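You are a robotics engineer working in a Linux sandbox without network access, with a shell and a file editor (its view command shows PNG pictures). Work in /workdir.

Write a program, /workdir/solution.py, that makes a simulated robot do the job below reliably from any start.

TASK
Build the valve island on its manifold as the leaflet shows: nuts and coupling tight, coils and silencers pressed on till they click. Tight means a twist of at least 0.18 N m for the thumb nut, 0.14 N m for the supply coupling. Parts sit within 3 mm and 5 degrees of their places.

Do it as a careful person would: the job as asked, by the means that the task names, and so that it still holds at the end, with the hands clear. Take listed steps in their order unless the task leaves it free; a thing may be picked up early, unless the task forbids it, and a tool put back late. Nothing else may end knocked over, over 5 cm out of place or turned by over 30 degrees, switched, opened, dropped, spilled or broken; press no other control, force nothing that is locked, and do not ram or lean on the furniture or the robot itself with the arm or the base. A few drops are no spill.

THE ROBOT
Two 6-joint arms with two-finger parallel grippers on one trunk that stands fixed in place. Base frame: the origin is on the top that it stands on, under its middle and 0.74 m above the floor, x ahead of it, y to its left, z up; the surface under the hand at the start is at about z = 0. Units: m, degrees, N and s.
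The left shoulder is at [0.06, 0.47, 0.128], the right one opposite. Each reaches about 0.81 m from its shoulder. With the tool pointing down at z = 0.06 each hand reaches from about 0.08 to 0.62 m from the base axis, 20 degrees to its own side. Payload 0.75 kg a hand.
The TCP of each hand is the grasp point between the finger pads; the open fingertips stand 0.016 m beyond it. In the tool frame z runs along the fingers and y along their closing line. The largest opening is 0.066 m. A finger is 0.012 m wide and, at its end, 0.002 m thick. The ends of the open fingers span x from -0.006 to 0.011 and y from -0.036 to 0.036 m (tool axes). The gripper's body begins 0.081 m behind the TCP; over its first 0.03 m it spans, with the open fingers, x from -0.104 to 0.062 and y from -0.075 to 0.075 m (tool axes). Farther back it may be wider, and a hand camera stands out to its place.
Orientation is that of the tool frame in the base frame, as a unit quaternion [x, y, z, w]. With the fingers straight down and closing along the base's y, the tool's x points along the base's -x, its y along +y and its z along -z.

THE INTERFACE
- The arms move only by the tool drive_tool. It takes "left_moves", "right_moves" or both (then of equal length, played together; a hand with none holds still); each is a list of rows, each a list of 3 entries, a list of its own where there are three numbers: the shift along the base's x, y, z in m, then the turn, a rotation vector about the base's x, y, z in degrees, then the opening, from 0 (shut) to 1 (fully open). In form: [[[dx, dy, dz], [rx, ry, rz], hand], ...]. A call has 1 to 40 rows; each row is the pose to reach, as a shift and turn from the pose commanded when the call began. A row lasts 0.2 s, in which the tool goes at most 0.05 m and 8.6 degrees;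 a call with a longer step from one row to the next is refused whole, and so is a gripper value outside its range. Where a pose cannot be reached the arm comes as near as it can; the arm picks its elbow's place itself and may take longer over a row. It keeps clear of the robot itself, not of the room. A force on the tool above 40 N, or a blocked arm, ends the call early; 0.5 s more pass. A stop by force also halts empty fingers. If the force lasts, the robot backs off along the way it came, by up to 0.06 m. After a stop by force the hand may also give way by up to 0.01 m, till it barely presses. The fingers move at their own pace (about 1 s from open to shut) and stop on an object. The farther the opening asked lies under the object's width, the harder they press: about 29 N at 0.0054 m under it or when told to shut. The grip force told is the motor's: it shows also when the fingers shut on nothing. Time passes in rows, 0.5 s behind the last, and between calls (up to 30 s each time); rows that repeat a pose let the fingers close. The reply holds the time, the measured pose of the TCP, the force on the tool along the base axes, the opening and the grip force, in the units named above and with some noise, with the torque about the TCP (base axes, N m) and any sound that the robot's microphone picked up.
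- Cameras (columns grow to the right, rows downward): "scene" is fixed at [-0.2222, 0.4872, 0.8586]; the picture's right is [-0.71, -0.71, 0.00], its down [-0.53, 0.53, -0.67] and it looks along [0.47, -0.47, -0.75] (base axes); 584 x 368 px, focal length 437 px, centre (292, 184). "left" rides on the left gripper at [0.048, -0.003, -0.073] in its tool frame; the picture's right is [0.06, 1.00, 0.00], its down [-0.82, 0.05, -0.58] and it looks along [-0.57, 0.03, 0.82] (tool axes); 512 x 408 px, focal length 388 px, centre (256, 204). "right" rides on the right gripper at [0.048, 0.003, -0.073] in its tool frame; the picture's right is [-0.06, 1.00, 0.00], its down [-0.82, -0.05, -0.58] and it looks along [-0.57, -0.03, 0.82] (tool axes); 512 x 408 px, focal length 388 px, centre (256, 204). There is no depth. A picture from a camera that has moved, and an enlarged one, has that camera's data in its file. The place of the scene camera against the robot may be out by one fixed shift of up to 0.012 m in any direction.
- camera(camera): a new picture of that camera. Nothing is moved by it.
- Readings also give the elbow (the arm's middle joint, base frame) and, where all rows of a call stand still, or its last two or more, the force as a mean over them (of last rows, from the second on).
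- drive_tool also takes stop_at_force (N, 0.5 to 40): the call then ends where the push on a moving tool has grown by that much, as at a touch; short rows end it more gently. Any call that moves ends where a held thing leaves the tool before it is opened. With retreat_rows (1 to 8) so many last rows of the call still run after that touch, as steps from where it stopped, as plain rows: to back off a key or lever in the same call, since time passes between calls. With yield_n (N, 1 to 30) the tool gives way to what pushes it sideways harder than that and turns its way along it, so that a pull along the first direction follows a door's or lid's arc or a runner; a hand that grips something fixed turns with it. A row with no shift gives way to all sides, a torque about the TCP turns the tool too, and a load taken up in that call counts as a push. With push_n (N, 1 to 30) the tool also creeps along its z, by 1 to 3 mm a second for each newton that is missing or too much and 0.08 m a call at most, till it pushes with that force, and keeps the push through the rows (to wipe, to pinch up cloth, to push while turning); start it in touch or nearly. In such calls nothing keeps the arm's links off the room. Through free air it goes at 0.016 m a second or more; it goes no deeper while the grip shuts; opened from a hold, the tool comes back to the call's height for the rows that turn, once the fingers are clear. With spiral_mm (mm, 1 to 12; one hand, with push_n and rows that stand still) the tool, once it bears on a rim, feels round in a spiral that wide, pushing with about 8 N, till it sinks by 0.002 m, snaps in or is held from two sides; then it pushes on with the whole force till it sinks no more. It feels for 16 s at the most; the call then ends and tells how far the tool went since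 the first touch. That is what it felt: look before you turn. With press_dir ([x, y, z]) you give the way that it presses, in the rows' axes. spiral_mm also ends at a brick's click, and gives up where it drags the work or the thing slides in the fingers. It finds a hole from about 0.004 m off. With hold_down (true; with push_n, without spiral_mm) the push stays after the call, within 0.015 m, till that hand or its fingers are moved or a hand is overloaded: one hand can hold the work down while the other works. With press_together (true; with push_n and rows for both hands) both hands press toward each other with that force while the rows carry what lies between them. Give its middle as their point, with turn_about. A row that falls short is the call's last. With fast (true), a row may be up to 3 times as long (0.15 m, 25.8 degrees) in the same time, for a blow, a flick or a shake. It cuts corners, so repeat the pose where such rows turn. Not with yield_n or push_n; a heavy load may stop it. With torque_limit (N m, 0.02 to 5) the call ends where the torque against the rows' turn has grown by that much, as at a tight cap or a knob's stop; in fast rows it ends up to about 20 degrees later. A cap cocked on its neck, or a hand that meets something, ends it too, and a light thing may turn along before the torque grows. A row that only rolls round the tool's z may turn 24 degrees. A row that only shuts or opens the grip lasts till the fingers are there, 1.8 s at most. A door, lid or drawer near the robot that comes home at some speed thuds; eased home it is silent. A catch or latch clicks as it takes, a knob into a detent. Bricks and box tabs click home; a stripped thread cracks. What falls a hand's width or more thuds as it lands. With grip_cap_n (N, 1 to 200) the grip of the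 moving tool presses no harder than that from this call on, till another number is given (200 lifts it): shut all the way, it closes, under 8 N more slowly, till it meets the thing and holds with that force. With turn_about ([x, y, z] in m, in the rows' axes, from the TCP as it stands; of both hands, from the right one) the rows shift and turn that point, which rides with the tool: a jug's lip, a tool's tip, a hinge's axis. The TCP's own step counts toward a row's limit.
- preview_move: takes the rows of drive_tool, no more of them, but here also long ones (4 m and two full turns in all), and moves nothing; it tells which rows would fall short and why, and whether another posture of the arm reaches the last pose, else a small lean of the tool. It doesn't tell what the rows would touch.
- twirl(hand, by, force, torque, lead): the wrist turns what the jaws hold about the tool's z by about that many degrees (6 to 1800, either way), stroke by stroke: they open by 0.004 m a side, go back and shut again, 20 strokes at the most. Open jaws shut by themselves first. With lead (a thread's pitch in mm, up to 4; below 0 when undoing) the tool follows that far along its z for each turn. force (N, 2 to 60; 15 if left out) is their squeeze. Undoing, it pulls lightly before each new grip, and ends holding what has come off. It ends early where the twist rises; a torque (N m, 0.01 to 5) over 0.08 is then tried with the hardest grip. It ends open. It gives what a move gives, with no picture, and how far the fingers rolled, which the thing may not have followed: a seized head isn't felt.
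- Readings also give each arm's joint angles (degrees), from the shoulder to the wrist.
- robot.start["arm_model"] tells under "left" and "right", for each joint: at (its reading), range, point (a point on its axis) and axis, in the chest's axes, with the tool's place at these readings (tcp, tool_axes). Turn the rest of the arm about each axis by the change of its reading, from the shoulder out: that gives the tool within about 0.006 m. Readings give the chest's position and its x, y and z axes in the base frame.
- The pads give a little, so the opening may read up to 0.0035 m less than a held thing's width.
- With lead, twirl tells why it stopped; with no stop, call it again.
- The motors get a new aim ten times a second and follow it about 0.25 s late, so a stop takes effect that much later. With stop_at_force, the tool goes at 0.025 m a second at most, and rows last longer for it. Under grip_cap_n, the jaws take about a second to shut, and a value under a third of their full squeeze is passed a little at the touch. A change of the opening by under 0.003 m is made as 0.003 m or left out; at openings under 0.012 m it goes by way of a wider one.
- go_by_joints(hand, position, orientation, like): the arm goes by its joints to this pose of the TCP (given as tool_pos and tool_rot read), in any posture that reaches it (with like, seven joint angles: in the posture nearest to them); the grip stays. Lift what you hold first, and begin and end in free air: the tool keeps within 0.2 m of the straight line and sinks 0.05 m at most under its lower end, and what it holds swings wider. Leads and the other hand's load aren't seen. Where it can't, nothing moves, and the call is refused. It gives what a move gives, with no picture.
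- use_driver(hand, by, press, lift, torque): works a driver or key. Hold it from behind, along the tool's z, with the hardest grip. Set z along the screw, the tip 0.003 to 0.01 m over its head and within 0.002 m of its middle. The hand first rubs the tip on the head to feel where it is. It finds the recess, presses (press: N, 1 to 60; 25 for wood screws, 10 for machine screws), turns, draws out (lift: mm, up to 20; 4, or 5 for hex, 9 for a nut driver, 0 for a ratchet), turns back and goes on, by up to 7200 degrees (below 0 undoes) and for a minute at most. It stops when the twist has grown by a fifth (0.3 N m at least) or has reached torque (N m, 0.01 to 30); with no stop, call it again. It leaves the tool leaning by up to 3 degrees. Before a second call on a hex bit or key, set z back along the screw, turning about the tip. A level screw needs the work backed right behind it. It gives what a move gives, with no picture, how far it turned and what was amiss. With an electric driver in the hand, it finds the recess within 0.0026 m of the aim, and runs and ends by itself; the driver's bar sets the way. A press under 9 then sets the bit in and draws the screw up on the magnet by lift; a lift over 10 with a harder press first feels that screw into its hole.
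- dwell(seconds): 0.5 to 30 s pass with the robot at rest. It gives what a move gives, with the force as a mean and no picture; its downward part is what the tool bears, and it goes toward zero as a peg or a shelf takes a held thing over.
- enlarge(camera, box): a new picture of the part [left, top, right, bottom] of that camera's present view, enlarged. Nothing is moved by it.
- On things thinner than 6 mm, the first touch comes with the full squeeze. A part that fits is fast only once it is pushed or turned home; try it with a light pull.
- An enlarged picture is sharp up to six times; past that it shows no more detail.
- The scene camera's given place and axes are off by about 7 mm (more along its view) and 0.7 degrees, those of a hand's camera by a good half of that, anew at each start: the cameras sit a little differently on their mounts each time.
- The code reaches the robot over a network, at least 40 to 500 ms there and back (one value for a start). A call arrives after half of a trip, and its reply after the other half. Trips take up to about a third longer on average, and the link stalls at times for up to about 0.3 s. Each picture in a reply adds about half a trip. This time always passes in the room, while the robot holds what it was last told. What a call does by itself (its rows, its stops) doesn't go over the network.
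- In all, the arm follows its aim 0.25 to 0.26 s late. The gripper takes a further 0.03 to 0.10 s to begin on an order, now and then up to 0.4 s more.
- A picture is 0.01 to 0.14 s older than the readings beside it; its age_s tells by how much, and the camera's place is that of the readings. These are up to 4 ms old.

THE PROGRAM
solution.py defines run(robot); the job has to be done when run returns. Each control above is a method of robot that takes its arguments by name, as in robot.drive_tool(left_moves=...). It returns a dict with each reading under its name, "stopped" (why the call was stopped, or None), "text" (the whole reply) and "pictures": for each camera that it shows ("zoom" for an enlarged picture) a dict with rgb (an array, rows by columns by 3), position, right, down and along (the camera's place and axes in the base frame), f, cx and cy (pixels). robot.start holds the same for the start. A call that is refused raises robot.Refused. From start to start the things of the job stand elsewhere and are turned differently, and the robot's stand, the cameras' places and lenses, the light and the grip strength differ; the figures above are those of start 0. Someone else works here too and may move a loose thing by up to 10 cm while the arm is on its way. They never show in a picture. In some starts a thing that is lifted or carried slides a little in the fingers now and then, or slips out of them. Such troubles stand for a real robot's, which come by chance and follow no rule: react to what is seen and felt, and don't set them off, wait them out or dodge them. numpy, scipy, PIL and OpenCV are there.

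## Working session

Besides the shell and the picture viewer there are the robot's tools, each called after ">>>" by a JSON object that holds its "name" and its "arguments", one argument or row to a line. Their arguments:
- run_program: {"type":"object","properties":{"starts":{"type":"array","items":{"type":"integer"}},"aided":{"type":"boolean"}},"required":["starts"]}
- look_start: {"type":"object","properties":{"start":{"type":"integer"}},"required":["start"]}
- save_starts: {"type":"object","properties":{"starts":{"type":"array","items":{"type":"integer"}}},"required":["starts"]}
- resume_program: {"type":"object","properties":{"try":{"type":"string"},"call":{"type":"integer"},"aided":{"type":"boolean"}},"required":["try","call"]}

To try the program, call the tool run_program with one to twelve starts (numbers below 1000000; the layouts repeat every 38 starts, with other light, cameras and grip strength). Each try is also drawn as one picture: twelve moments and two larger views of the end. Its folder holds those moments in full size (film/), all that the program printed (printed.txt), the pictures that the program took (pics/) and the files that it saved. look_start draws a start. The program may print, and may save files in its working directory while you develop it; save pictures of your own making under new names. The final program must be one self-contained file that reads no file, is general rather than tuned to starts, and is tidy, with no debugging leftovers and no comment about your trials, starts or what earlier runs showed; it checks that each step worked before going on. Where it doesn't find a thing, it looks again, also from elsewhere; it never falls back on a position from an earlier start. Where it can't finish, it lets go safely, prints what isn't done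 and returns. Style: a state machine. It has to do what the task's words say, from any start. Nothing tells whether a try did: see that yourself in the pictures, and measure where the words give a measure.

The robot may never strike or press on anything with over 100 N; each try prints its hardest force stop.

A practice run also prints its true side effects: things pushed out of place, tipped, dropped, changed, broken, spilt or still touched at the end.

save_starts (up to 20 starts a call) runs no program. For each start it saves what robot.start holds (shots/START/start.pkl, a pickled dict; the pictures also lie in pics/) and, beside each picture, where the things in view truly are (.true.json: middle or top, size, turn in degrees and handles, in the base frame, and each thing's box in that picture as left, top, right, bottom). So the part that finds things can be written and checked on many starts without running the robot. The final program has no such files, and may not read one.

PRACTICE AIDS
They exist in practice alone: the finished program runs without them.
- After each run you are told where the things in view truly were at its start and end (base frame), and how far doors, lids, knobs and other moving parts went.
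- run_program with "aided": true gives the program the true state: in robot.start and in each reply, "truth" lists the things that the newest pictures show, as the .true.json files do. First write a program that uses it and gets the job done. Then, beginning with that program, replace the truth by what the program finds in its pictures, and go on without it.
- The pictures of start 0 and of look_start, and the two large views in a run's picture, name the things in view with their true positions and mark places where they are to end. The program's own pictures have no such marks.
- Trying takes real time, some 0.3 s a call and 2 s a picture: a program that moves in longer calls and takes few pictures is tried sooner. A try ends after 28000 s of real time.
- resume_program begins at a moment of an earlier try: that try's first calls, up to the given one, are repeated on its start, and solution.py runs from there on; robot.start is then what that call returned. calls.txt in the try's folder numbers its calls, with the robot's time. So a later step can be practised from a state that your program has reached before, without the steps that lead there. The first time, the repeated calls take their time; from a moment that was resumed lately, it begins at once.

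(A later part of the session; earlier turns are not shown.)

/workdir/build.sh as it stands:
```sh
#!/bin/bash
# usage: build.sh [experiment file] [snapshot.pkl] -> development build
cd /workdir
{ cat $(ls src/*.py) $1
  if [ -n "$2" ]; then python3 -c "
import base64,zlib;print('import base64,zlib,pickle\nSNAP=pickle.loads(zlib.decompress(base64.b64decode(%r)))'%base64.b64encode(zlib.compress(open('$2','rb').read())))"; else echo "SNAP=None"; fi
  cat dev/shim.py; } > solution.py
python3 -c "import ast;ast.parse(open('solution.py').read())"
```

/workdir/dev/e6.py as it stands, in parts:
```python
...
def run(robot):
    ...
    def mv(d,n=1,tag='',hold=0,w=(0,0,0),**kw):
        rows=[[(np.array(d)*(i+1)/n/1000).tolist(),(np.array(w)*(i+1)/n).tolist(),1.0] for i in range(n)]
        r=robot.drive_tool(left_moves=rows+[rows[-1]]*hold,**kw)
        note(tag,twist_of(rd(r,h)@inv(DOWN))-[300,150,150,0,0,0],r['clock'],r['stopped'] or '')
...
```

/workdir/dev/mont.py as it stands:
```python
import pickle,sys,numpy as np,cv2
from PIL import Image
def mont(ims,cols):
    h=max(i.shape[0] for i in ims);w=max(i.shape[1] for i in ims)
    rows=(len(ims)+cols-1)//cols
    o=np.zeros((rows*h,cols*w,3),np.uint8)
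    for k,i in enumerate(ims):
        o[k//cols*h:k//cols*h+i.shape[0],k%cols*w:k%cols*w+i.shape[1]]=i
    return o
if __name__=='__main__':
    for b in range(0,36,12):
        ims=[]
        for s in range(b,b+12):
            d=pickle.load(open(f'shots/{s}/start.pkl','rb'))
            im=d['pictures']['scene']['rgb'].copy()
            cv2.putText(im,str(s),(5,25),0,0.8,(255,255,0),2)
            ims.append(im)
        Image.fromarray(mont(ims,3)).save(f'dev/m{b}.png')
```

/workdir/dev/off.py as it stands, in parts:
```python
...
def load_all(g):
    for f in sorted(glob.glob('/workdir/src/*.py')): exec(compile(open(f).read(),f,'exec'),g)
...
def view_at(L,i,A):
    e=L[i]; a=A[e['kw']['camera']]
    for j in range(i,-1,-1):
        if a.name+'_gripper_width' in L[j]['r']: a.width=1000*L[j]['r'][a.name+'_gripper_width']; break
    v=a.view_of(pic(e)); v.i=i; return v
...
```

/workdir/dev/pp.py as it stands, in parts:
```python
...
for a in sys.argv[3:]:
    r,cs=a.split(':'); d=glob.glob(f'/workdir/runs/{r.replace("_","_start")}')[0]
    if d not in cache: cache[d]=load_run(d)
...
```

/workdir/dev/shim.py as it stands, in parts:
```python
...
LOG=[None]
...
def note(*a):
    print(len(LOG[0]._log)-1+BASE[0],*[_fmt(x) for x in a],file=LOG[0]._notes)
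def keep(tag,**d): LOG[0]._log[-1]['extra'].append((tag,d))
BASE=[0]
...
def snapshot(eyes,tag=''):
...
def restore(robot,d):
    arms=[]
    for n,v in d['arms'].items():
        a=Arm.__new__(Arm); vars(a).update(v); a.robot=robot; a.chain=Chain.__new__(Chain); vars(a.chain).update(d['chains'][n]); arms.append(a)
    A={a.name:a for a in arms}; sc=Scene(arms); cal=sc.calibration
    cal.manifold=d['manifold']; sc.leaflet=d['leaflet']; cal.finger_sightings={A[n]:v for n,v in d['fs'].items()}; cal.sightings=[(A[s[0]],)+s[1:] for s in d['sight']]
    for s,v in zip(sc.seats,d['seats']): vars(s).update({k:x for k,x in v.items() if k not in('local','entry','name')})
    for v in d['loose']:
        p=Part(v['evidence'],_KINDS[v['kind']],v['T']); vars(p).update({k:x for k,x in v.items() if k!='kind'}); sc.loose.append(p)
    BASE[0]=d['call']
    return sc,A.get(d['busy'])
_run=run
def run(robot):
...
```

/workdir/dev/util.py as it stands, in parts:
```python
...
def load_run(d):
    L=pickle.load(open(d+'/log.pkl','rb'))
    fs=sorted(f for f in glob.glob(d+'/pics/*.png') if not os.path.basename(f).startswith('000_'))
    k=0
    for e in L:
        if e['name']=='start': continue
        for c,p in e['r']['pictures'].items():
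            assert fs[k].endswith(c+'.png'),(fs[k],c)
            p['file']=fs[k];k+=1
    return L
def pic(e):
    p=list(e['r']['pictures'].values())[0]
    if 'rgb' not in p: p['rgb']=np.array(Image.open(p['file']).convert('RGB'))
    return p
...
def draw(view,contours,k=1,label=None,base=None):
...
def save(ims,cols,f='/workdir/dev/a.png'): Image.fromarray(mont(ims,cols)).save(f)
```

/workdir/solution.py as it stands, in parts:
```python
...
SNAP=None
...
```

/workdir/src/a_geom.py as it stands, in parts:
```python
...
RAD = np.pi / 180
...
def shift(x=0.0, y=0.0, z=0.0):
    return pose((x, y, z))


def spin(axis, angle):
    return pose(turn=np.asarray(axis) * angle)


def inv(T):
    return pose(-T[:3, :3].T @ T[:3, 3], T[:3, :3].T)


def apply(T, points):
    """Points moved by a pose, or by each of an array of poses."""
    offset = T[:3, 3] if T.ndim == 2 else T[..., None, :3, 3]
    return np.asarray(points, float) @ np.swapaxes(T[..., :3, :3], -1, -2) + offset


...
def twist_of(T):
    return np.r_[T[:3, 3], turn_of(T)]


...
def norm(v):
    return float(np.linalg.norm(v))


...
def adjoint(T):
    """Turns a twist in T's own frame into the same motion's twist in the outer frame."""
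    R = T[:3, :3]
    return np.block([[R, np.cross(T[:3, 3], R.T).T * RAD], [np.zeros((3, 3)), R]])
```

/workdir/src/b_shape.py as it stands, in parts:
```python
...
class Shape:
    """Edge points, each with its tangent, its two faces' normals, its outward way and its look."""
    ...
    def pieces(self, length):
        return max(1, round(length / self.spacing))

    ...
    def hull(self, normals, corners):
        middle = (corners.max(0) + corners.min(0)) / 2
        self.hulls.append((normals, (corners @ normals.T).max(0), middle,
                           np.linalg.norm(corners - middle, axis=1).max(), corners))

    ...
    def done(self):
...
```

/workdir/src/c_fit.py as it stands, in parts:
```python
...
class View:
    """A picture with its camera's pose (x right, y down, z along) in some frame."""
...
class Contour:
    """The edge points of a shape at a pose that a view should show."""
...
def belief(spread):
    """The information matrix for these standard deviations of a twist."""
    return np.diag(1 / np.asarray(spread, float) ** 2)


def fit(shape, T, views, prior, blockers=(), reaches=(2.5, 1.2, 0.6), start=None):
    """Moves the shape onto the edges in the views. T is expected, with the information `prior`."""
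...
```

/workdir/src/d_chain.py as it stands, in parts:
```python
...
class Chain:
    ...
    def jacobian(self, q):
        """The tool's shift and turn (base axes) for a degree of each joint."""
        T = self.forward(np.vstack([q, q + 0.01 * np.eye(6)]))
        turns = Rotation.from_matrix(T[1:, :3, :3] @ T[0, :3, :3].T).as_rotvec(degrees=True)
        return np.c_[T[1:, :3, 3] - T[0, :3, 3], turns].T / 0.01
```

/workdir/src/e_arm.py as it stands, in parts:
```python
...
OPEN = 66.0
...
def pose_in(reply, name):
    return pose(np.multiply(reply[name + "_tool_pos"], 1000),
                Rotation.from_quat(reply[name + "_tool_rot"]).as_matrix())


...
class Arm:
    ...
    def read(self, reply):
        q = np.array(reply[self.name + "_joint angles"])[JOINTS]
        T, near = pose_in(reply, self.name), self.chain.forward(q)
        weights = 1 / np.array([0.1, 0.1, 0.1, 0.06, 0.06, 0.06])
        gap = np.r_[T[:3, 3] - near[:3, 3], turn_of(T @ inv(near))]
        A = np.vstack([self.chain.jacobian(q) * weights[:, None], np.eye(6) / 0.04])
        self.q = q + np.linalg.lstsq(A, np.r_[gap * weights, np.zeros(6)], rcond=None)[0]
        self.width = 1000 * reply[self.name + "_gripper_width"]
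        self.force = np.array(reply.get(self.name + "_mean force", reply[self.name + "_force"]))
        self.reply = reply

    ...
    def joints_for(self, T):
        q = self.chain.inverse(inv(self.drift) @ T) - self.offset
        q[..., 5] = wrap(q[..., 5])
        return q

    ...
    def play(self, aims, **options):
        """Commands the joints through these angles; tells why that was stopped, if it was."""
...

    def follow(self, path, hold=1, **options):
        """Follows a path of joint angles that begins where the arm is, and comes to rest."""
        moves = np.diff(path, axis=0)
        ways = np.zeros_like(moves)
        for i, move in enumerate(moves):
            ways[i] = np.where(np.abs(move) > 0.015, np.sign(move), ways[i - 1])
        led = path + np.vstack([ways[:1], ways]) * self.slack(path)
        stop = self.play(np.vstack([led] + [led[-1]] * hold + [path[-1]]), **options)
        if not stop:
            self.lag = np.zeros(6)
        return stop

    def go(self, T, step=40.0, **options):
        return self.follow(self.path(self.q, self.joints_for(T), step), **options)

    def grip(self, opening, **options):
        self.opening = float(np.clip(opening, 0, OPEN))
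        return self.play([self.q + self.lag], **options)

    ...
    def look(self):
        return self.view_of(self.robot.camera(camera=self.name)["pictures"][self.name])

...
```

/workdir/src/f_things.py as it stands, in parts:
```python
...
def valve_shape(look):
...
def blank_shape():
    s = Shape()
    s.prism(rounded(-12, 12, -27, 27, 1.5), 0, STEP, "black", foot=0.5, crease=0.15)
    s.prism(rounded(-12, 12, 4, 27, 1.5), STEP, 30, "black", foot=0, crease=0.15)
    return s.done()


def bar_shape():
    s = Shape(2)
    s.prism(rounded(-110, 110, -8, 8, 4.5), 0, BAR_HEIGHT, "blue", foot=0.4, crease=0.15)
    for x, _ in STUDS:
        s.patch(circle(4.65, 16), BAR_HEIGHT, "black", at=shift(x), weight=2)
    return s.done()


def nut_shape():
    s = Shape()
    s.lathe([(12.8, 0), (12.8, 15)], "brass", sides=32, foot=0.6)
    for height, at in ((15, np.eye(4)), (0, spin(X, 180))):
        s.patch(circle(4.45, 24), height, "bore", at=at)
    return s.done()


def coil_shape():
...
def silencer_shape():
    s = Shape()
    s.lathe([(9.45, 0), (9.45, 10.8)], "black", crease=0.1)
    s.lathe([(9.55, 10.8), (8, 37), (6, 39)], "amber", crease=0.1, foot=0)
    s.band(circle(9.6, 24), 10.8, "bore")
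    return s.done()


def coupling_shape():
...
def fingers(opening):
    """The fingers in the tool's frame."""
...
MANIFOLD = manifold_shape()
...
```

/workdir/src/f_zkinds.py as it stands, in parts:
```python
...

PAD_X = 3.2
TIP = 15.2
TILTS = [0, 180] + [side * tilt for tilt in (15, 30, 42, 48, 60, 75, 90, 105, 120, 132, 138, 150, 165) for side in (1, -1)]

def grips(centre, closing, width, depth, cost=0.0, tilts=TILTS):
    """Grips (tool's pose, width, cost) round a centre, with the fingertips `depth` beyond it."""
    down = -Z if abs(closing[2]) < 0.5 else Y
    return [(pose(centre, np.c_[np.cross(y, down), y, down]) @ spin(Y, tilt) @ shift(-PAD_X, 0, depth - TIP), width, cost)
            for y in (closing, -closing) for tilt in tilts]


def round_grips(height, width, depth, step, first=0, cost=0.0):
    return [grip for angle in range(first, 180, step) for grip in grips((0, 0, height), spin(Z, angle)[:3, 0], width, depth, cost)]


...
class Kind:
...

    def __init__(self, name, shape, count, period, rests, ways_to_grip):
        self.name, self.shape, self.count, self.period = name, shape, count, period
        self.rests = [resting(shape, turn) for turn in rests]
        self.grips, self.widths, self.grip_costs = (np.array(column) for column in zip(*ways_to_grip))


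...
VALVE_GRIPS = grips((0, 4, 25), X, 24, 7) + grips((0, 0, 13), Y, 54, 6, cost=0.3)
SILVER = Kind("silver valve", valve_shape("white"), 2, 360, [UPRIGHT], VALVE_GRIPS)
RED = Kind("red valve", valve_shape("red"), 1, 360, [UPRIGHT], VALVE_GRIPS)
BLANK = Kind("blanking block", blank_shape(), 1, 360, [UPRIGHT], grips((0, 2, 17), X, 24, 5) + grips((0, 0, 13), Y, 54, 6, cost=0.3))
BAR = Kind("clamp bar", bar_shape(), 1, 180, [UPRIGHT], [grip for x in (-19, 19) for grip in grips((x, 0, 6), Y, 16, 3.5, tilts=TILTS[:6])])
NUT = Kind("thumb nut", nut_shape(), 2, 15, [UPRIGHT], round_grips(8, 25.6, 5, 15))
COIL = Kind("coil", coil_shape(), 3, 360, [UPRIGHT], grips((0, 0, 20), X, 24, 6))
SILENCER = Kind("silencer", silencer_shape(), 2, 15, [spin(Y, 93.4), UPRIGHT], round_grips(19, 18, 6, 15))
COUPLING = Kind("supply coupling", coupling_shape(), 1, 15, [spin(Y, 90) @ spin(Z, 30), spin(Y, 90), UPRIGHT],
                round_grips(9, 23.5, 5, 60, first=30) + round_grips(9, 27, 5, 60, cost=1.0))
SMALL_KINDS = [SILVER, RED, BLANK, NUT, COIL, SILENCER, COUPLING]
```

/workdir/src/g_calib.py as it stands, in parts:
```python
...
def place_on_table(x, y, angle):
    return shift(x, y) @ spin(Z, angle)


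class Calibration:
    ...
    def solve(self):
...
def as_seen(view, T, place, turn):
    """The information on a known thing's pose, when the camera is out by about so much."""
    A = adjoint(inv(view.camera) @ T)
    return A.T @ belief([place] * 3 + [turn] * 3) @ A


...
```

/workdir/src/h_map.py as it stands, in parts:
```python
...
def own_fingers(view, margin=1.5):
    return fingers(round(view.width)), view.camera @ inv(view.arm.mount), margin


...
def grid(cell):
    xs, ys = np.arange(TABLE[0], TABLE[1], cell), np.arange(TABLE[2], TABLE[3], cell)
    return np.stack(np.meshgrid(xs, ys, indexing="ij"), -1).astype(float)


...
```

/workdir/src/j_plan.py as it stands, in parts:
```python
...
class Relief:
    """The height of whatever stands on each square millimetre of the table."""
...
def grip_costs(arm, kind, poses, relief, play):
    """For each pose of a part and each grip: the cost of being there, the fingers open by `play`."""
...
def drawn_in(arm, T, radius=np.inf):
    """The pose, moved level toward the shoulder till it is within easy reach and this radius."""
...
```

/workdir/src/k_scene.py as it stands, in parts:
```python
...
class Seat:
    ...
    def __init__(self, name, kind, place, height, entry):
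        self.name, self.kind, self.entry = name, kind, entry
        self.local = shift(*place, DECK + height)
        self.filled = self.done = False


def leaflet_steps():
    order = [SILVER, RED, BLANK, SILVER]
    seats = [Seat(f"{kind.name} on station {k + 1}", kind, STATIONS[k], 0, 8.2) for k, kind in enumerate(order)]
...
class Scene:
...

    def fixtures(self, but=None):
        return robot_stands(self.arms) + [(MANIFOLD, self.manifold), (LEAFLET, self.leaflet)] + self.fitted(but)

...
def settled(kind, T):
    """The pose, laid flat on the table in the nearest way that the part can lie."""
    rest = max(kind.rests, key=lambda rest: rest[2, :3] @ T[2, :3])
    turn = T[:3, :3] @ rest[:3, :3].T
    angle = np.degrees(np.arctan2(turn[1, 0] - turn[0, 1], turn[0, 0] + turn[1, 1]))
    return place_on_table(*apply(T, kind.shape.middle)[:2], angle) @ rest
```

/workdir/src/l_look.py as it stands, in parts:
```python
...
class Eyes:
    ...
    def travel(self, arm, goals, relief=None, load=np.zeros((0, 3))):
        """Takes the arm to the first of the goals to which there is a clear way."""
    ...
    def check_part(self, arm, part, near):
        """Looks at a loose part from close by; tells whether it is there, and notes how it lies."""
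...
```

View /workdir/dev/a.png

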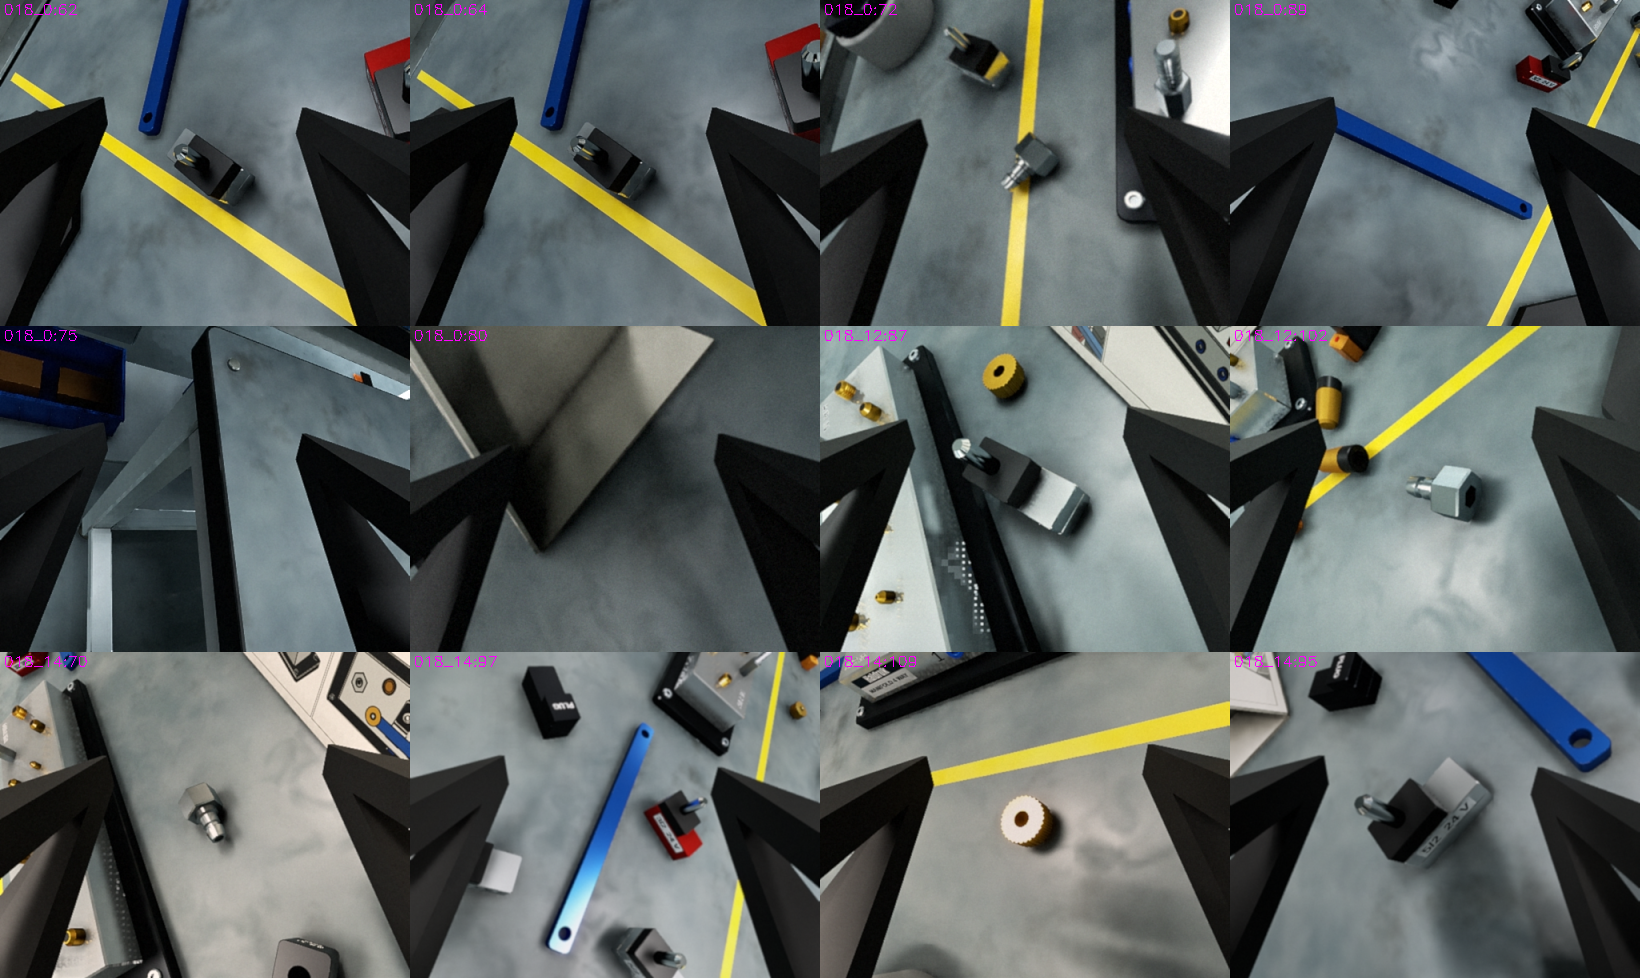

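```bash
cd /workdir && python3 - <<'EOF'
s=open('/workdir/src/b_shape.py').read()
s+='''

def joined(pieces):
    """One shape out of (shape, pose) pieces."""
    whole = Shape()
    for shape, T in pieces:
        R = T[:3, :3].T
        whole.rows += zip(apply(T, shape.point), shape.tangent @ R, shape.face_a @ R, shape.face_b @ R, shape.out @ R,
                          shape.look, shape.length, shape.rim, shape.crease)
        whole.spots += list(np.c_[apply(T, shape.spots[:, :3]), shape.spots[:, 3:6] @ R, shape.spots[:, 6:]])
        for normals, _, _, _, corners in shape.hulls:
            whole.hull(normals @ R, apply(T, corners))
    return whole.done()
'''
open('/workdir/src/b_shape.py','w').write(s)

s=open('/workdir/src/f_zkinds.py').read()
s=s.replace("PAD_X = 3.2\n","")
s=s.replace("def grips(centre, closing, width, depth, cost=0.0, tilts=TILTS):","def grips(centre, closing, width, depth, cost=0.0, tilts=TILTS, pad=3.0):")
s=s.replace("shift(-PAD_X, 0, depth - TIP)","shift(-pad, 0, depth - TIP)")
s=s.replace('''    return [grip for angle in range(first, 180, step) for grip in grips((0, 0, height), spin(Z, angle)[:3, 0], width, depth, cost)]''',
'''    return [grip for angle in range(first, 180, step)
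            for grip in grips((0, 0, height), spin(Z, angle)[:3, 0], width, depth, cost, pad=0)]''')
s=s.replace("round_grips(8, 25.6, 5, 15)","round_grips(8, 25.6, 5, 30)").replace("round_grips(19, 18, 6, 15)","round_grips(19, 18, 6, 30)")
open('/workdir/src/f_zkinds.py','w').write(s)

s=open('/workdir/src/k_scene.py').read()
s=s.replace('''        self.filled = self.done = False
''','''        self.filled = self.done = False

    def poses(self, manifold):
        return np.array([manifold @ self.local @ spin(Z, angle) for angle in range(0, 360, self.kind.period)])
''')
s=s.replace('''    def fixtures(self''','''    def island(self):
        """The manifold with what is fitted on it, as one shape."""
        return joined([(MANIFOLD, np.eye(4))] + [(seat.kind.shape, seat.local) for seat in self.seats if seat.filled])

    def fixtures(self''')
open('/workdir/src/k_scene.py','w').write(s)

s=open('/workdir/src/e_arm.py').read()
s=s.replace('''    def follow(self, path, hold=1, **options):
        """Follows a path of joint angles that begins where the arm is, and comes to rest."""''','''    def follow(self, path, hold=1, free=True, **options):
        """Follows a path of joint angles that begins where the arm is, and comes to rest."""''')
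s=s.replace("        if not stop:\n            self.lag = np.zeros(6)","        if free and not stop:\n            self.lag = np.zeros(6)")
s=s.replace('''    def grip(self, opening''','''    def nudge(self, point, goal, facing=None):
        """Brings a point of the tool over a goal by the wrist's joints alone, and turns the tool
        about the upright by `facing`; the heavy joints stay stuck where they are."""
        J = self.chain.jacobian(self.q + self.offset)[:, 3:]
        here = apply(self.tool, point)
        rows = np.vstack([(J[:3] + np.cross(J[3:].T * RAD, here - self.tool[:3, 3]).T)[:2], J[5]])
        step = np.linalg.solve(rows.T @ rows + 0.02 * np.eye(3), rows.T @ np.r_[(goal - here)[:2], facing or 0])
        return self.follow(np.array([self.q, self.q + np.r_[0, 0, 0, step]]))

    def relax(self):
        """Takes the command back to where the joints are, so that the hand presses on nothing."""
        return self.play([self.q])

    def grip(self, opening''')
open('/workdir/src/e_arm.py','w').write(s)
EOF
cat > src/m_moves.py <<'EOF'


# ---------------------------------------------------------------------------------------------
# Choosing the next move: straight to the seat, or by way of the table, to change arm or grip.
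# ---------------------------------------------------------------------------------------------

PICK_PLAY, SEAT_PLAY = 14, 4
RELAY_COST = 3.0


class Move:
    """Take `part` with this arm and grip to the pose `goal`, which is on the table if `relay`."""

    def __init__(self, cost, part, arm, grip, goal, relay):
        self.cost, self.part, self.arm, self.grip, self.goal, self.relay = cost, part, arm, grip, goal, relay


def free_spots(arms, relief, radius):
    """Roomy places on the table: some that both arms reach, and some for each arm alone."""
    room = cv2.distanceTransform((relief.height < 0).astype(np.uint8), cv2.DIST_L2, 3)
    cells = grid(10).reshape(-1, 2)
    room = room[tuple((cells - Relief.CORNER).astype(int).T)]
    reach = np.array([np.linalg.norm(cells - arm.chain.shoulder[:2], axis=1) for arm in arms])
    spots = []
    for count, merit in [(9, np.minimum(room, 60) - np.maximum(reach.max(0) - 520, 0) / 2)] + [
            (3, np.minimum(room, 130) - np.abs(own - 400) / 3 - np.abs(cells[:, 1]) / 8) for own in reach]:
        merit = np.where((room > radius + 8) & (cells[:, 0] > 40), merit, -np.inf)
        for _ in range(count):
            best = np.argmax(merit)
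            if np.isfinite(merit[best]):
                spots.append(cells[best])
                merit[np.linalg.norm(cells - cells[best], axis=1) < 30] = -np.inf
    return spots


def choose_move(scene, seat, part):
    arms, kind, relief = scene.arms, part.kind, scene.relief(but=part)
    goals = seat.poses(scene.manifold)
    at_seat = np.array([grip_costs(arm, kind, goals, relief, SEAT_PLAY) for arm in arms])
    tilt = np.degrees(np.arccos(np.clip(-kind.grips[:, 2, 2], -1, 1)))
    at_seat[..., tilt > kind.seating_tilt + 1] = np.inf
    pick = np.array([grip_costs(arm, kind, part.T[None], relief, PICK_PLAY)[0] for arm in arms])
    finish = onward = at_seat.min(1)
    if (pick + finish).min() > RELAY_COST:
        stops = np.array([place_on_table(*spot, angle) @ rest for spot in free_spots(arms, relief, kind.shape.radius)
                          for angle in range(0, 360, 30) for rest in kind.rests])
        at_stop = np.array([grip_costs(arm, kind, stops, relief, PICK_PLAY) for arm in arms])
        for _ in range(3):
            via = at_stop + (at_stop + onward[:, None]).min((0, 2))[:, None] + RELAY_COST
            onward = np.minimum(finish, via.min(1))
    a, grip = np.unravel_index(np.argmin(pick + onward), pick.shape)
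    relay = onward[a, grip] < finish[a, grip]
    goal = stops[np.argmin(via[a, :, grip])] if relay else goals[np.argmin(at_seat[a, :, grip])]
    return Move(pick[a, grip] + onward[a, grip], part, arms[a], grip, goal, relay)
EOF
python3 - <<'EOF'
s=open('/workdir/src/f_zkinds.py').read()
s=s.replace("def __init__(self, name, shape, count, period, rests, ways_to_grip):","def __init__(self, name, shape, seating_tilt, period, rests, ways_to_grip):")
s=s.replace("self.name, self.shape, self.count, self.period = name, shape, count, period","self.name, self.shape, self.seating_tilt, self.period = name, shape, seating_tilt, period")
s=s.replace('valve_shape("white"), 2,','valve_shape("white"), 30,').replace('valve_shape("red"), 1,','valve_shape("red"), 30,').replace('blank_shape(), 1,','blank_shape(), 30,')
s=s.replace('bar_shape(), 1,','bar_shape(), 15,').replace('nut_shape(), 2,','nut_shape(), 0,').replace('coil_shape(), 3,','coil_shape(), 15,').replace('silencer_shape(), 2,','silencer_shape(), 0,').replace('coupling_shape(), 1,','coupling_shape(), 0,')
open('/workdir/src/f_zkinds.py','w').write(s)
EOF
cat > src/n_hand.py <<'EOF'


# ---------------------------------------------------------------------------------------------
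# Handling a part: picking it up, setting it down, and sliding it onto its seat.
# ---------------------------------------------------------------------------------------------

class Handling:
    """One move of one part. `held` is the part's pose in the tool's frame."""

    def __init__(self, eyes, move):
        self.eyes, self.scene, self.arm, self.part, self.goal = eyes, eyes.scene, move.arm, move.part, move.goal
        self.kind = move.part.kind
        self.held = inv(self.kind.grips[move.grip])
        self.width = self.kind.widths[move.grip]

    @property
    def part_pose(self):
        return self.arm.tool @ self.held

    def tool_for(self, T):
        return T @ inv(self.held)

    def lift(self, height, step=20):
        return self.arm.go(drawn_in(self.arm, shift(z=height) @ self.arm.tool) if height > 25 else shift(z=height) @ self.arm.tool, step)

    def pick(self):
        arm, part = self.arm, self.part
        grasp = self.tool_for(part.T)
        top = apply(part.T, self.kind.shape.corners)[:, 2].max()
        arm.opening = min(self.width + PICK_PLAY, OPEN)
        rise = top + 8 - apply(grasp, fingers(round(arm.opening)).corners)[:, 2].min()
        self.eyes.travel(arm, [drawn_in(arm, shift(z=rise) @ grasp)])
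        stop = arm.go(grasp, 10)
        note('at grasp', twist_of(inv(grasp) @ arm.tool), stop)
        if np.abs(twist_of(inv(grasp) @ arm.tool)[:3]).max() > 1.8:
            arm.go(grasp, 10)
            note('at grasp', twist_of(inv(grasp) @ arm.tool), stop)
        self.held = inv(arm.tool) @ part.T
        arm.grip(0)
        arm.grip(0)
        note('gripped', arm.width, self.width, arm.reply[arm.name + '_gripper_force'], twist_of(inv(grasp) @ arm.tool))
        self.scene.loose.remove(part)
        nominal = inv(grasp) @ part.T
        self.held = shift(*(self.held - nominal)[:3, 3] * [1, 0, 1]) @ nominal
        stop = self.lift(20)
        note('lifted', arm.width, stop)

    def carry(self, height):
        load = apply(self.held, self.kind.shape.probes)
        self.eyes.travel(self.arm, [drawn_in(self.arm, self.tool_for(shift(z=height) @ self.goal))], load=load)

    def measure_held(self, view, reaches=(3, 1.5, 0.7)):
        tool = self.arm.tool
        A = adjoint(shift(z=-8) @ self.held)
        prior = A.T @ belief([3, 0.5, 3, 1.2, 4, 1.2]) @ A
        found = fit(self.kind.shape, tool @ self.held, [view], prior, [own_fingers(view, 0.8)], reaches)
        keep('held', kind=self.kind.name, T=found.T, before=tool @ self.held, camera=view.camera, mount=self.arm.mount)
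        note('held', found.quality, found.amount, twist_of(inv(self.held) @ inv(tool) @ found.T))
        self.held = inv(tool) @ found.T

    def measure_island(self, view, reaches=(4, 2.5, 1.2, 0.6)):
        arm, manifold = self.arm, self.scene.manifold
        blockers = [own_fingers(view), (self.kind.shape, self.part_pose, 1.5)]
        found = fit(self.scene.island(), manifold, [view], as_seen(view, manifold, 2, 0.7), blockers, reaches)
        keep('island', T=found.T, camera=view.camera, filled=[s.filled for s in self.scene.seats])
        change = manifold @ inv(found.T)
        note('island', found.quality, found.amount, twist_of(inv(self.goal) @ change @ self.goal))
        arm.drift = change @ arm.drift

    def error(self):
        return twist_of(inv(self.goal) @ self.part_pose)

    def align(self, seat):
        arm = self.arm
        for height in (seat.entry + 22, seat.entry + 4):
            if height > seat.entry + 10:
                self.carry(height)
            else:
                arm.go(self.tool_for(shift(z=height) @ self.goal), 8)
            view = arm.look()
            self.measure_held(view)
            self.measure_island(view)
            note('error', self.error())
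        if norm(self.error()[:2]) > 2.5 or abs(self.error()[2] - height) > 2:
            arm.go(self.tool_for(shift(z=height) @ self.goal), 8)
            note('error', self.error())
        for _ in range(5):
            error = self.error()
            if norm(error[:2]) < 0.5 and (abs(error[5]) < 25 / self.kind.shape.radius or self.kind.period < 90):
                break
            arm.nudge(self.held[:3, 3], self.goal[:3, 3], -error[5] * (self.kind.period > 90))
            note('nudged', self.error())

    def sink(self, to):
        arm = self.arm
        stop = arm.go(shift(z=to - self.error()[2]) @ arm.tool, 4, free=False, hold=2)
        note('sunk', to, self.error(), arm.force, stop, arm.reply.get('sound'))

    def release(self):
        arm = self.arm
        arm.relax()
        arm.grip(self.width + SEAT_PLAY)
        arm.grip(self.width + SEAT_PLAY)
        note('released', arm.width, self.error())
        self.lift(25, 8)
        self.lift(30)

    def set_down(self):
        arm = self.arm
        self.carry(30)
        self.measure_held(arm.look())
        arm.go(self.tool_for(shift(z=6) @ self.goal), 10)
        self.sink(-7)
        self.part.T = settled(self.kind, self.part_pose)
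        self.release()
        self.scene.loose.append(self.part)
EOF
cat > dev/e12.py <<'EOF'

def truth_note(reply,kind):
    for t in reply.get('truth',[]):
        if t['name'].split()[-1]==kind.name.split()[-1] and t['centre'][2]>0.045: note('   TRUE',t['name'],np.array(t['centre'])*1000,t['yaw'],t['tilt'])
def run(robot):
    scene,busy=restore(robot,SNAP); eyes=Eyes(scene); eyes.busy=busy
    for seat in scene.seats[:5]:
        while not seat.filled:
            move=min((choose_move(scene,seat,p) for p in scene.loose if p.kind is seat.kind),key=lambda m:m.cost)
            note('MOVE',seat.name,move.arm.name,move.grip,move.cost,move.relay,move.goal[:3,3])
            eyes.check_part(move.arm,move.part,move.arm.joints_for(move.part.T@move.part.kind.grips[move.grip]))
            move=choose_move(scene,seat,move.part)
            note('MOVE',seat.name,move.arm.name,move.grip,move.cost,move.relay,move.goal[:3,3])
            h=Handling(eyes,move); h.pick()
            if move.relay: h.set_down(); continue
            h.align(seat); snapshot(eyes,'aligned')
            h.sink(seat.entry-4); h.sink(-4)
            h.release(); seat.filled=True
            move.arm.opening=OPEN; move.arm.grip(OPEN); move.arm.look(); truth_note(LOG[0]._log[-1]['r'],seat.kind)
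            snapshot(eyes,'placed')
EOF
ls runs/018_start6; ./build.sh dev/e12.py runs/018_start6/$(ls runs/018_start6 | grep snap | sort -t_ -k2 -n | tail -1); grep "missing\|SNAP" runs/018_start6/notes.txt; tail -2 runs/018_start6/calls.txt
```

```text
calls.txt
film
film.png
log.pkl
notes.txt
pics
printed.txt
snap_112.pkl
snap_78.pkl
solution.py
78 missing ((blanking block -1) (supply coupling 1))
78 SNAP stock
112 SNAP checked
111 403.7 s drive_tool
112 403.9 s camera
```

```bash
cd /workdir && grep -v "sighting" runs/018_start6/notes.txt | cut -c1-150 | tail -42; grep -n SNAP runs/018_start12/notes.txt; ./build.sh dev/e12.py runs/018_start12/snap_70.pkl
```

```text
58 stock [323.00 -198.00] ((coil 100) (blanking block 41))
58 stock [395.00 138.00] ((thumb nut 54) (silencer 36))
58 stock [386.00 -156.00] ((silencer 89) (supply coupling 17))
58 stock [386.00 306.00] ((thumb nut 55) (silencer 25))
58 stock [164.00 111.00] ((silver valve 46) (blanking block 43))
58 stock [677.00 -651.00] ((silencer 6) (supply coupling 4))
58 stock [605.00 -231.00] ((blanking block 34) (coil 2))
58 stock [83.00 -327.00] ((silencer 86) (supply coupling 19))
58 stock [110.00 57.00] ((silver valve 73) (coil 42))
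58 stock [560.00 -234.00] ((blanking block 46) (supply coupling 11))
58 stock [140.00 -591.00] ((silencer 8) (thumb nut -1))
58 stock [329.00 -648.00] ((supply coupling 17) (silver valve 8))
58 stock [143.00 237.00] ((red valve 99) (blanking block 45))
58 stock [161.00 -138.00] ((supply coupling 37) (coil 25))
58 stock [482.00 -660.00] ((supply coupling 14) (silver valve 9))
58 stock [104.00 -642.00] ((blanking block -2) (supply coupling -3))
58 stock [8.00 -249.00] ((supply coupling -13) (blanking block -14))
60 close [395.73 139.21] ((thumb nut 56) (silencer 20) (supply coupling -2))
62 close [162.13 126.70] ((silver valve 58) (blanking block 18) (supply coupling 17))
66 close [163.56 -138.19] ((coil 19) (supply coupling 16) (blanking block 6))
68 close [333.60 -656.13] ((blanking block 33) (supply coupling 6) (silver valve 4))
70 close [485.03 -651.96] ((blanking block 27) (supply coupling 17) (silver valve 6))
72 close [132.55 -571.66] ((silencer 4) (thumb nut -3) (coil -3))
74 close [675.94 -642.94] ((silencer 32) (coil 11) (blanking block 10))
76 close [103.10 -628.04] ((supply coupling 2) (blanking block 0) (coil -10))
78 close [-0.58 -244.66] ((supply coupling -23) (thumb nut -43) (silencer -44))
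78 missing ((blanking block -1) (supply coupling 1))
78 SNAP stock
81 check clamp bar ((clamp bar 5)) 0.16 -0.04 [9.46 -0.04 0.00 0.00 0.00 -8.06]
83 check thumb nut ((thumb nut 64) (silencer 31) (supply coupling 4)) 0.78 1.43 [0.13 2.86 0.00 0.00 0.00 -10.41]
85 check blanking block ((blanking block 111) (coil 40) (supply coupling 20)) 0.75 -1.27 [-0.75 -1.02 0.00 0.00 0.00 0.70]
88 check red valve ((red valve 113) (coil 39) (blanking block 37)) 0.83 -2.84 [0.72 2.64 0.00 0.00 0.00 -0.11]
91 check thumb nut ((thumb nut 61) (silencer 31) (supply coupling 9)) 0.74 2.05 [-0.86 2.21 0.00 0.00 0.00 -11.24]
94 check silver valve ((silver valve 61) (blanking block 42) (supply coupling 13)) 0.61 -3.23 [0.57 -0.13 0.00 0.00 0.00 0.22]
96 check silver valve ((silver valve 83) (coil 40) (red valve 36)) 0.74 -5.09 [0.76 -0.67 0.00 0.00 0.00 -0.55]
98 check coil ((coil 93) (blanking block 20) (silver valve 16)) 0.76 -2.27 [-0.91 1.73 0.00 0.00 0.00 -1.21]
102 check silencer ((silencer 84) (thumb nut 12) (supply coupling 10)) 0.82 -1.79 [-0.16 1.11 2.72 -0.46 0.00 -0.03]
105 check coil ((coil 97) (blanking block 40) (red valve 32)) 0.82 -2.56 [3.03 2.79 0.00 0.00 0.00 1.18]
108 check blanking block ((blanking block 27) (silver valve -4) (supply coupling -5)) 0.17 0.52 [15.16 8.08 0.00 0.00 0.00 -8.00]
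110 check coil ((coil 80) (supply coupling 20) (silencer 18)) 0.74 -0.83 [0.68 1.99 0.00 0.00 0.00 0.90]
112 check silencer ((silencer 80) (coil 7) (thumb nut 5)) 0.85 -1.98 [-0.13 -1.55 2.15 -0.26 0.00 -0.02]
112 SNAP checked
40:70 SNAP stock
54:104 SNAP checked
```

>>> {"name": "resume_program", "arguments": {
  "try": "018_start12",
  "call": 70,
  "aided": true
}}

```text
start 12: the program ran to its end; ended at 465 s after 105 calls; force stops 0; side effects: vi valve0 is still touched; picture: runs/019_start12/film.png
truly, at the start (base frame, m): silver air valve middle [0.143, 0.175, 0.03], turned -50.0 degrees; red air valve middle [0.244, 0.349, 0.03], turned 5.0 degrees; silver air valve middle [0.383, -0.063, 0.03], turned 31.0 degrees; blanking block middle [0.536, 0.237, 0.015], turned 104.0 degrees; clamp bar middle [0.38, 0.27, 0.005], turned 1.0 degrees; thumb nut middle [0.391, 0.443, 0.008], turned -145.0 degrees; thumb nut middle [0.398, 0.021, 0.008], turned 57.0 degrees; solenoid coil middle [0.211, -0.504, 0.014], turned 172.0 degrees; solenoid coil middle [0.281, -0.272, 0.014], turned 29.0 degrees; solenoid coil middle [0.174, -0.158, 0.014], turned 101.0 degrees; exhaust silencer middle [0.178, -0.225, 0.009], turned 55.0 degrees; exhaust silencer middle [0.235, -0.228, 0.009], turned 157.0 degrees; supply coupling middle [0.11, -0.284, 0.012], turned 137.0 degrees; leaflet middle [0.548, -0.081, 0.133], turned -85.0 degrees
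truly, at the end (base frame, m): silver air valve middle [0.144, 0.175, 0.049], turned -50.0 degrees; red air valve middle [0.295, -0.051, 0.074], turned -90.0 degrees; silver air valve middle [0.295, -0.013, 0.074], turned -90.0 degrees; blanking block middle [0.295, -0.089, 0.059], turned -90.0 degrees; clamp bar middle [0.38, 0.27, 0.005], turned 1.0 degrees; thumb nut middle [0.391, 0.443, 0.008], turned -145.0 degrees; thumb nut middle [0.398, 0.021, 0.008], turned 57.0 degrees; solenoid coil middle [0.211, -0.504, 0.014], turned 172.0 degrees; solenoid coil middle [0.281, -0.272, 0.014], turned 29.0 degrees; solenoid coil middle [0.174, -0.158, 0.014], turned 101.0 degrees; exhaust silencer middle [0.178, -0.225, 0.009], turned 55.0 degrees; exhaust silencer middle [0.235, -0.228, 0.009], turned 157.0 degrees; supply coupling middle [0.11, -0.284, 0.012], turned 137.0 degrees
Traceback (most recent call last):
  File "solution.py", line 1773, in run
    try: _run(r)
         ~~~~^^^
  File "solution.py", line 1714, in run
    if move.relay: h.set_down(); continue
                   ~~~~~~~~~~^^
  File "solution.py", line 1693, in set_down
    self.carry(30)
    ~~~~~~~~~~^^^^
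  File "solution.py", line 1633, in carry
    self.eyes.travel(self.arm, [drawn_in(self.arm, self.tool_for(shift(z=height) @ self.goal))], load=load)
    ~~~~~~~~~~~~~~~~^^^^^^^^^^^^^^^^^^^^^^^^^^^^^^^^^^^^^^^^^^^^^^^^^^^^^^^^^^^^^^^^^^^^^^^^^^^^^^^^^^^^^^^
  File "solution.py", line 1396, in travel
    raise Trouble(f"no clear way for the {arm.name} arm")
<run_path>.Trouble: no clear way for the left arm
```

```bash
cd /workdir; cat runs/019_start12/notes.txt | cut -c1-150; ls runs/019_start12/pics | head -50 | tr '\n' ' '
```

```text
70 MOVE silver valve on station 1 right 0 0.01 False [292.86 -13.06 42.00]
73 check silver valve ((silver valve 50) (coil 37) (blanking block 35)) 0.48 -5.42 [0.49 -1.03 0.00 0.00 0.00 -0.82]
73 MOVE silver valve on station 1 right 0 0.01 False [292.86 -13.06 42.00]
75 at grasp [2.00 -0.86 2.45 0.17 -0.02 0.13] None
76 at grasp [-1.50 -1.15 1.98 0.33 -0.16 -0.37] None
78 gripped 23.40 24 28.40 [-1.46 -1.37 1.13 0.37 -0.29 -0.44]
79 lifted 23.40 None
82 held 0.68 104.73 [0.23 -0.14 -4.62 -0.28 -0.31 -0.15]
82 island 0.85 64.32 [0.46 1.84 -4.87 -0.13 -0.15 0.02]
82 error [0.01 2.76 23.83 -0.30 -1.08 -0.04]
84 held 0.68 109.14 [-0.10 -0.00 0.00 -0.03 0.19 0.00]
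84 island 0.87 54.04 [-0.39 -0.07 -0.13 0.15 -0.14 -0.02]
84 error [-0.41 0.44 8.79 -0.13 -0.23 -0.35]
85 error [1.26 -0.06 14.84 0.11 0.15 0.42]
86 nudged [-0.61 -0.59 15.15 -0.03 0.58 -0.24]
87 nudged [0.43 0.14 15.09 0.17 0.33 0.11]
87 SNAP aligned
88 sunk 4.20 [0.24 0.59 6.18 0.25 0.39 0.01] [-1.60 -2.40 -1.70] None None
89 sunk -4 [-0.41 1.07 -1.16 0.36 0.42 -0.12] [1.00 1.40 3.40] None None
92 released 27.60 [-0.62 1.16 -0.81 0.39 0.50 -0.12]
96    TRUE silver air valve [295.00 -13.00 74.00] -90.00 0
96 SNAP placed
96 MOVE red valve on station 2 left 84 2.47 False [292.45 -51.05 42.00]
101 check red valve ((red valve 130) (blanking block 43) (coil 22)) 0.81 -1.92 [0.12 1.79 0.00 0.00 0.00 0.06]
101 MOVE red valve on station 2 left 84 2.47 False [292.45 -51.05 42.00]
103 at grasp [-0.65 0.11 1.12 0.12 -0.18 0.13] None
105 gripped 53.80 54 27.70 [-0.27 -0.00 1.02 -0.02 -0.23 0.06]
106 lifted 53.80 None
109 held 0.70 171.09 [0.14 -0.14 0.75 -0.53 -0.72 0.54]
109 island 0.73 114.48 [0.59 0.47 -1.55 -1.49 -0.37 -0.15]
109 error [-8.08 -2.77 28.88 -2.02 -1.36 0.62]
111 held 0.64 158.22 [-0.01 0.10 0.11 0.23 0.11 -0.06]
111 island 0.61 137.60 [0.75 -0.58 0.05 0.71 0.24 0.06]
111 error [0.49 0.01 12.44 0.73 0.63 -0.21]
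111 SNAP aligned
112 sunk 4.20 [0.46 -0.33 2.33 0.73 0.83 -0.01] [3.10 -7.60 -0.30] None None
113 sunk -4 [0.49 -0.15 1.36 0.81 0.69 0.05] [-6.50 11.00 -2.00] None None
116 released 57.70 [2.54 0.61 8.38 1.05 0.31 0.07]
120    TRUE red air valve [295.00 -51.00 74.00] -90.00 0
120    TRUE silver air valve [295.00 -13.00 74.00] -90.00 0
120 SNAP placed
120 MOVE blanking block on station 3 left 28 3.62 True [120.00 -40.00 0.00]
122 check blanking block ((blanking block 131) (coil 38) (silver valve 28)) 0.76 -2.66 [-0.55 -1.96 0.00 0.00 0.00 0.49]
122 MOVE blanking block on station 3 left 28 3.63 True [120.00 -40.00 0.00]
125 at grasp [-1.54 -0.17 -1.64 -0.26 -0.07 -0.19] None
127 gripped 23.10 24 28.00 [-1.07 -0.23 -1.86 -0.28 -0.02 -0.14]
128 lifted 23.10 None
131 held 0.83 96.09 [-0.11 2.38 0.24 0.45 0.21 0.24]
133 sunk -7 [1.31 -0.95 -0.19 -0.24 -0.19 0.07] [-0.80 2.80 -0.60] None None
136 released 28.10 [1.02 -0.87 -1.54 -0.27 -0.33 0.05]
138 MOVE blanking block on station 3 right 56 0.60 False [292.05 -89.05 42.00]
141 check blanking block ((blanking block 98) (coil 35) (red valve 26)) 0.72 -2.90 [-0.59 -2.99 0.00 0.00 0.00 -0.59]
141 MOVE blanking block on station 3 right 56 0.60 False [292.05 -89.05 42.00]
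143 at grasp [-0.92 2.19 1.73 0.19 -0.12 -0.02] None
144 at grasp [-1.29 -0.72 0.04 -0.21 0.10 0.22] None
146 gripped 53.80 54 27.70 [-0.92 -1.27 -0.14 0.04 0.25 0.16]
147 lifted 53.80 None
149 held 0.59 99.04 [2.05 0.02 1.09 -0.21 -0.50 -0.01]
149 island 0.66 123.41 [-0.57 0.32 -1.96 -1.08 0.31 0.20]
149 error [-0.11 2.39 29.49 -0.89 -0.08 0.01]
151 held 0.60 99.60 [-0.02 -0.00 -0.01 -0.10 0.07 -0.05]
151 island 0.72 163.99 [-0.00 0.18 0.26 0.12 -0.06 0.07]
151 error [2.29 -2.02 13.60 -0.08 -0.01 0.22]
152 error [1.48 0.00 12.88 0.05 0.02 -0.16]
153 nudged [-0.71 -0.32 13.12 -0.02 0.62 -0.01]
154 nudged [0.61 0.43 13.24 0.09 0.34 0.02]
155 nudged [-0.66 0.88 13.46 0.16 0.61 -0.10]
156 nudged [0.02 -1.63 14.11 -0.53 0.33 0.21]
157 nudged [0.58 0.66 14.47 0.12 0.15 -0.36]
157 SNAP aligned
158 sunk 4.20 [-0.04 0.63 2.70 -0.02 -0.04 -0.13] [-1.00 -2.10 -1.50] None None
159 sunk -4 [-0.49 0.83 -0.61 0.04 0.04 -0.01] [-0.90 -1.60 5.80] None None
162 released 57.70 [-1.02 0.72 -0.38 0.00 0.12 0.35]
166    TRUE blanking block [295.00 -89.00 59.00] -90.00 0
166 SNAP placed
166 MOVE silver valve on station 4 left 0 3.60 True [120.00 -40.00 0.00]
170 check silver valve ((silver valve 64) (blanking block 57) (red valve 43)) 0.64 -1.88 [0.34 2.87 0.00 0.00 0.00 -1.00]
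170 MOVE silver valve on station 4 left 0 3.60 True [120.00 -40.00 0.00]
172 at grasp [0.04 0.58 0.23 0.20 0.14 0.39] None
174 gripped 23.40 24 27.90 [0.23 0.75 0.14 0.18 0.15 0.37]
175 lifted 23.40 None
090_left.json 090_left.png 094_right.json 094_right.png 104_right.json 104_right.png 107_right.json 107_right.png 120_right.json 120_right.png 126_left.json 126_left.png 136_left.json 136_left.png 138_left.json 138_left.png 147_left.json 147_left.png 150_left.json 150_left.png 160_left.json 160_left.png 171_right.json 171_right.png 180_right.json 180_right.png 182_right.json 182_right.png 198_right.json 198_right.png 202_left.json 202_left.png 
```

```bash
cd /workdir && python3 - <<'EOF'
s=open('/workdir/dev/shim.py').read()
s=s.replace("    BASE[0]=d['call']\n","    BASE[0]=d['call']\n    if LOG[0]: LOG[0]._log[0]['base']=d['call']\n")
open('/workdir/dev/shim.py','w').write(s)
s=open('/workdir/dev/util.py').read()
s=s.replace("    k=0\n    for e in L:","    k=len(fs)-sum(len(e['r']['pictures']) for e in L[1:])\n    if 'base' not in L[0]: L[0]['base']=len(open(d+'/calls.txt').read().splitlines())-len(L)+1\n    for e in L:")
open('/workdir/dev/util.py','w').write(s)
EOF
cat > dev/hv.py <<'EOF'
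# hv.py cols run:calls  -> hover pictures with the fitted shapes
from off import *
load_all(globals())
KINDS={k.name:k for k in SMALL_KINDS+[BAR]}
cols=int(sys.argv[1]); sc=float(sys.argv[2]); ims=[]
for a in sys.argv[3:]:
    r,cs=a.split(':'); L=load_run(f'/workdir/runs/{r.replace("_","_start")}')
    for c in cs.split(','):
        e=L[int(c)-L[0]['base']]; X_=dict(e['extra']); cont=[]; B=[]
        cam=[d['camera'] for d in X_.values() if 'camera' in d]
        v=View(pic(e),cam[0] if cam else np.eye(4))
        if 'held' in X_:
            d=X_['held']; w=[1000*x['r'][e['kw']['camera']+'_gripper_width'] for x in L[:int(c)-L[0]['base']] if e['kw']['camera']+'_gripper_width' in x['r']][-1]
            F=(fingers(round(w)),d['camera']@inv(d['mount']),0.8)
            cont+=[Contour(KINDS[d['kind']].shape,d['T'],v,[F]),Contour(F[0],F[1],v,[(KINDS[d['kind']].shape,d['T'],0)])]; B=[F,(KINDS[d['kind']].shape,d['T'],1.5)]
        if 'island' in X_:
            d=X_['island']; S=joined([(MANIFOLD,np.eye(4))]+[(s.kind.shape,s.local) for s,f in zip(leaflet_steps(),d['filled']) if f])
            cont.append(Contour(S,d['T'],v,B))
        if 'check' in X_:
            d=X_['check']; cont.append(Contour(KINDS[d['kind']].shape,d['T'],v))
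        ims.append(draw(v,cont,sc,f'{r}:{c}'))
save(ims,cols)
EOF
python3 -W ignore dev/hv.py 3 1.2 019_12:82,84,111,131,149,151
cat > dev/lg.py <<'EOF'
# lg.py run a b : log of calls
from util import *
r=sys.argv[1]; L=load_run(f'/workdir/runs/{r.replace("_","_start")}'); b=L[0]['base']
for i in range(int(sys.argv[2]),int(sys.argv[3])+1):
    e=L[i-b]; r=e['r']; h='left' if 'left_moves' in e['kw'] or e['kw'].get('hand')=='left' else 'right'
    if h+'_tool_pos' not in r or e['name'] in('camera','enlarge'): print(i,e['name']); continue
    rows=e['kw'].get(h+'_moves'); o={k:v for k,v in e['kw'].items() if 'moves' not in k}
    print(i,e['name'],o,h,*((len(rows),np.array(rows[-1][0])*1000,np.array(rows[-1][1]),round(rows[-1][2]*66,1)) if rows else ()),'->',np.array(r[h+'_tool_pos'])*1000,np.array(r[h+'_joint angles'])[[0,1,3,4,5,6]],np.array(r[h+'_force']),r[h+'_gripper_width'],r['stopped'] or '')
    if len(sys.argv)>4: print('      ',r['text'][-int(sys.argv[4]):].replace('\n',' | '))
EOF
python3 dev/lg.py 019_12 110 118
```

```text
110 drive_tool {} left 8 [  2.87  -8.8  -16.35] [ 1.39 -1.99 -0.54] 0.0 -> [295.  -42.7  76.8] [ 65.2  49.8  40.1   0.5  91.1 154.7] [-2.9  5.6 -3.2] 0.0538 
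111 camera
112 drive_tool {} left 9 [ 0.23 -0.24 -8.24] [0.   0.   0.07] 0.0 -> [294.8 -42.3  66.5] [ 65.2  49.9  42.    0.5  89.2 155. ] [ 3.1 -7.6 -0.3] 0.0538 
113 drive_tool {} left 6 [-0.12 -0.28 -8.18] [0.2  0.01 0.27] 0.0 -> [295.  -42.3  65.5] [ 65.2  49.7  42.5   0.5  88.7 155.1] [-6.5 11.  -2. ] 0.0538 
114 drive_tool {} left 1 [-0.01  0.17  5.32] [-0.13 -0.08  0.02] 0.0 -> [295.2 -43.7  72.6] [ 65.2  49.8  41.    0.5  90.  155.1] [-0.9  0.8  2. ] 0.0538 
115 drive_tool {} left 1 [0. 0. 0.] [0. 0. 0.] 58.0 -> [295.6 -44.3  72.7] [ 65.2  49.8  41.    0.4  89.7 155.1] [ 1.8 -3.1  1.9] 0.0577 
116 drive_tool {} left 1 [0. 0. 0.] [0. 0. 0.] 58.0 -> [295.6 -44.3  72.5] [ 65.2  49.8  41.    0.4  89.7 155.1] [ 1.4 -2.6  1. ] 0.0577 
117 drive_tool {} left 9 [-0.17 -0.97 32.04] [-0.38 -0.25 -0.28] 58.0 -> [296.  -45.7  97. ] [ 65.3  50.9  34.2   0.4  95.5 155.1] [ 3.8 -8.5  1.4] 0.0577 
118 drive_tool {} left 5 [-11.05  22.6   28.34] [0.07 0.04 0.09] 58.0 -> [283.8 -24.9 128.1] [ 65.5  42.2  44.5   0.4  93.8 155.3] [-3.4  5.  -3. ] 0.0577 
```

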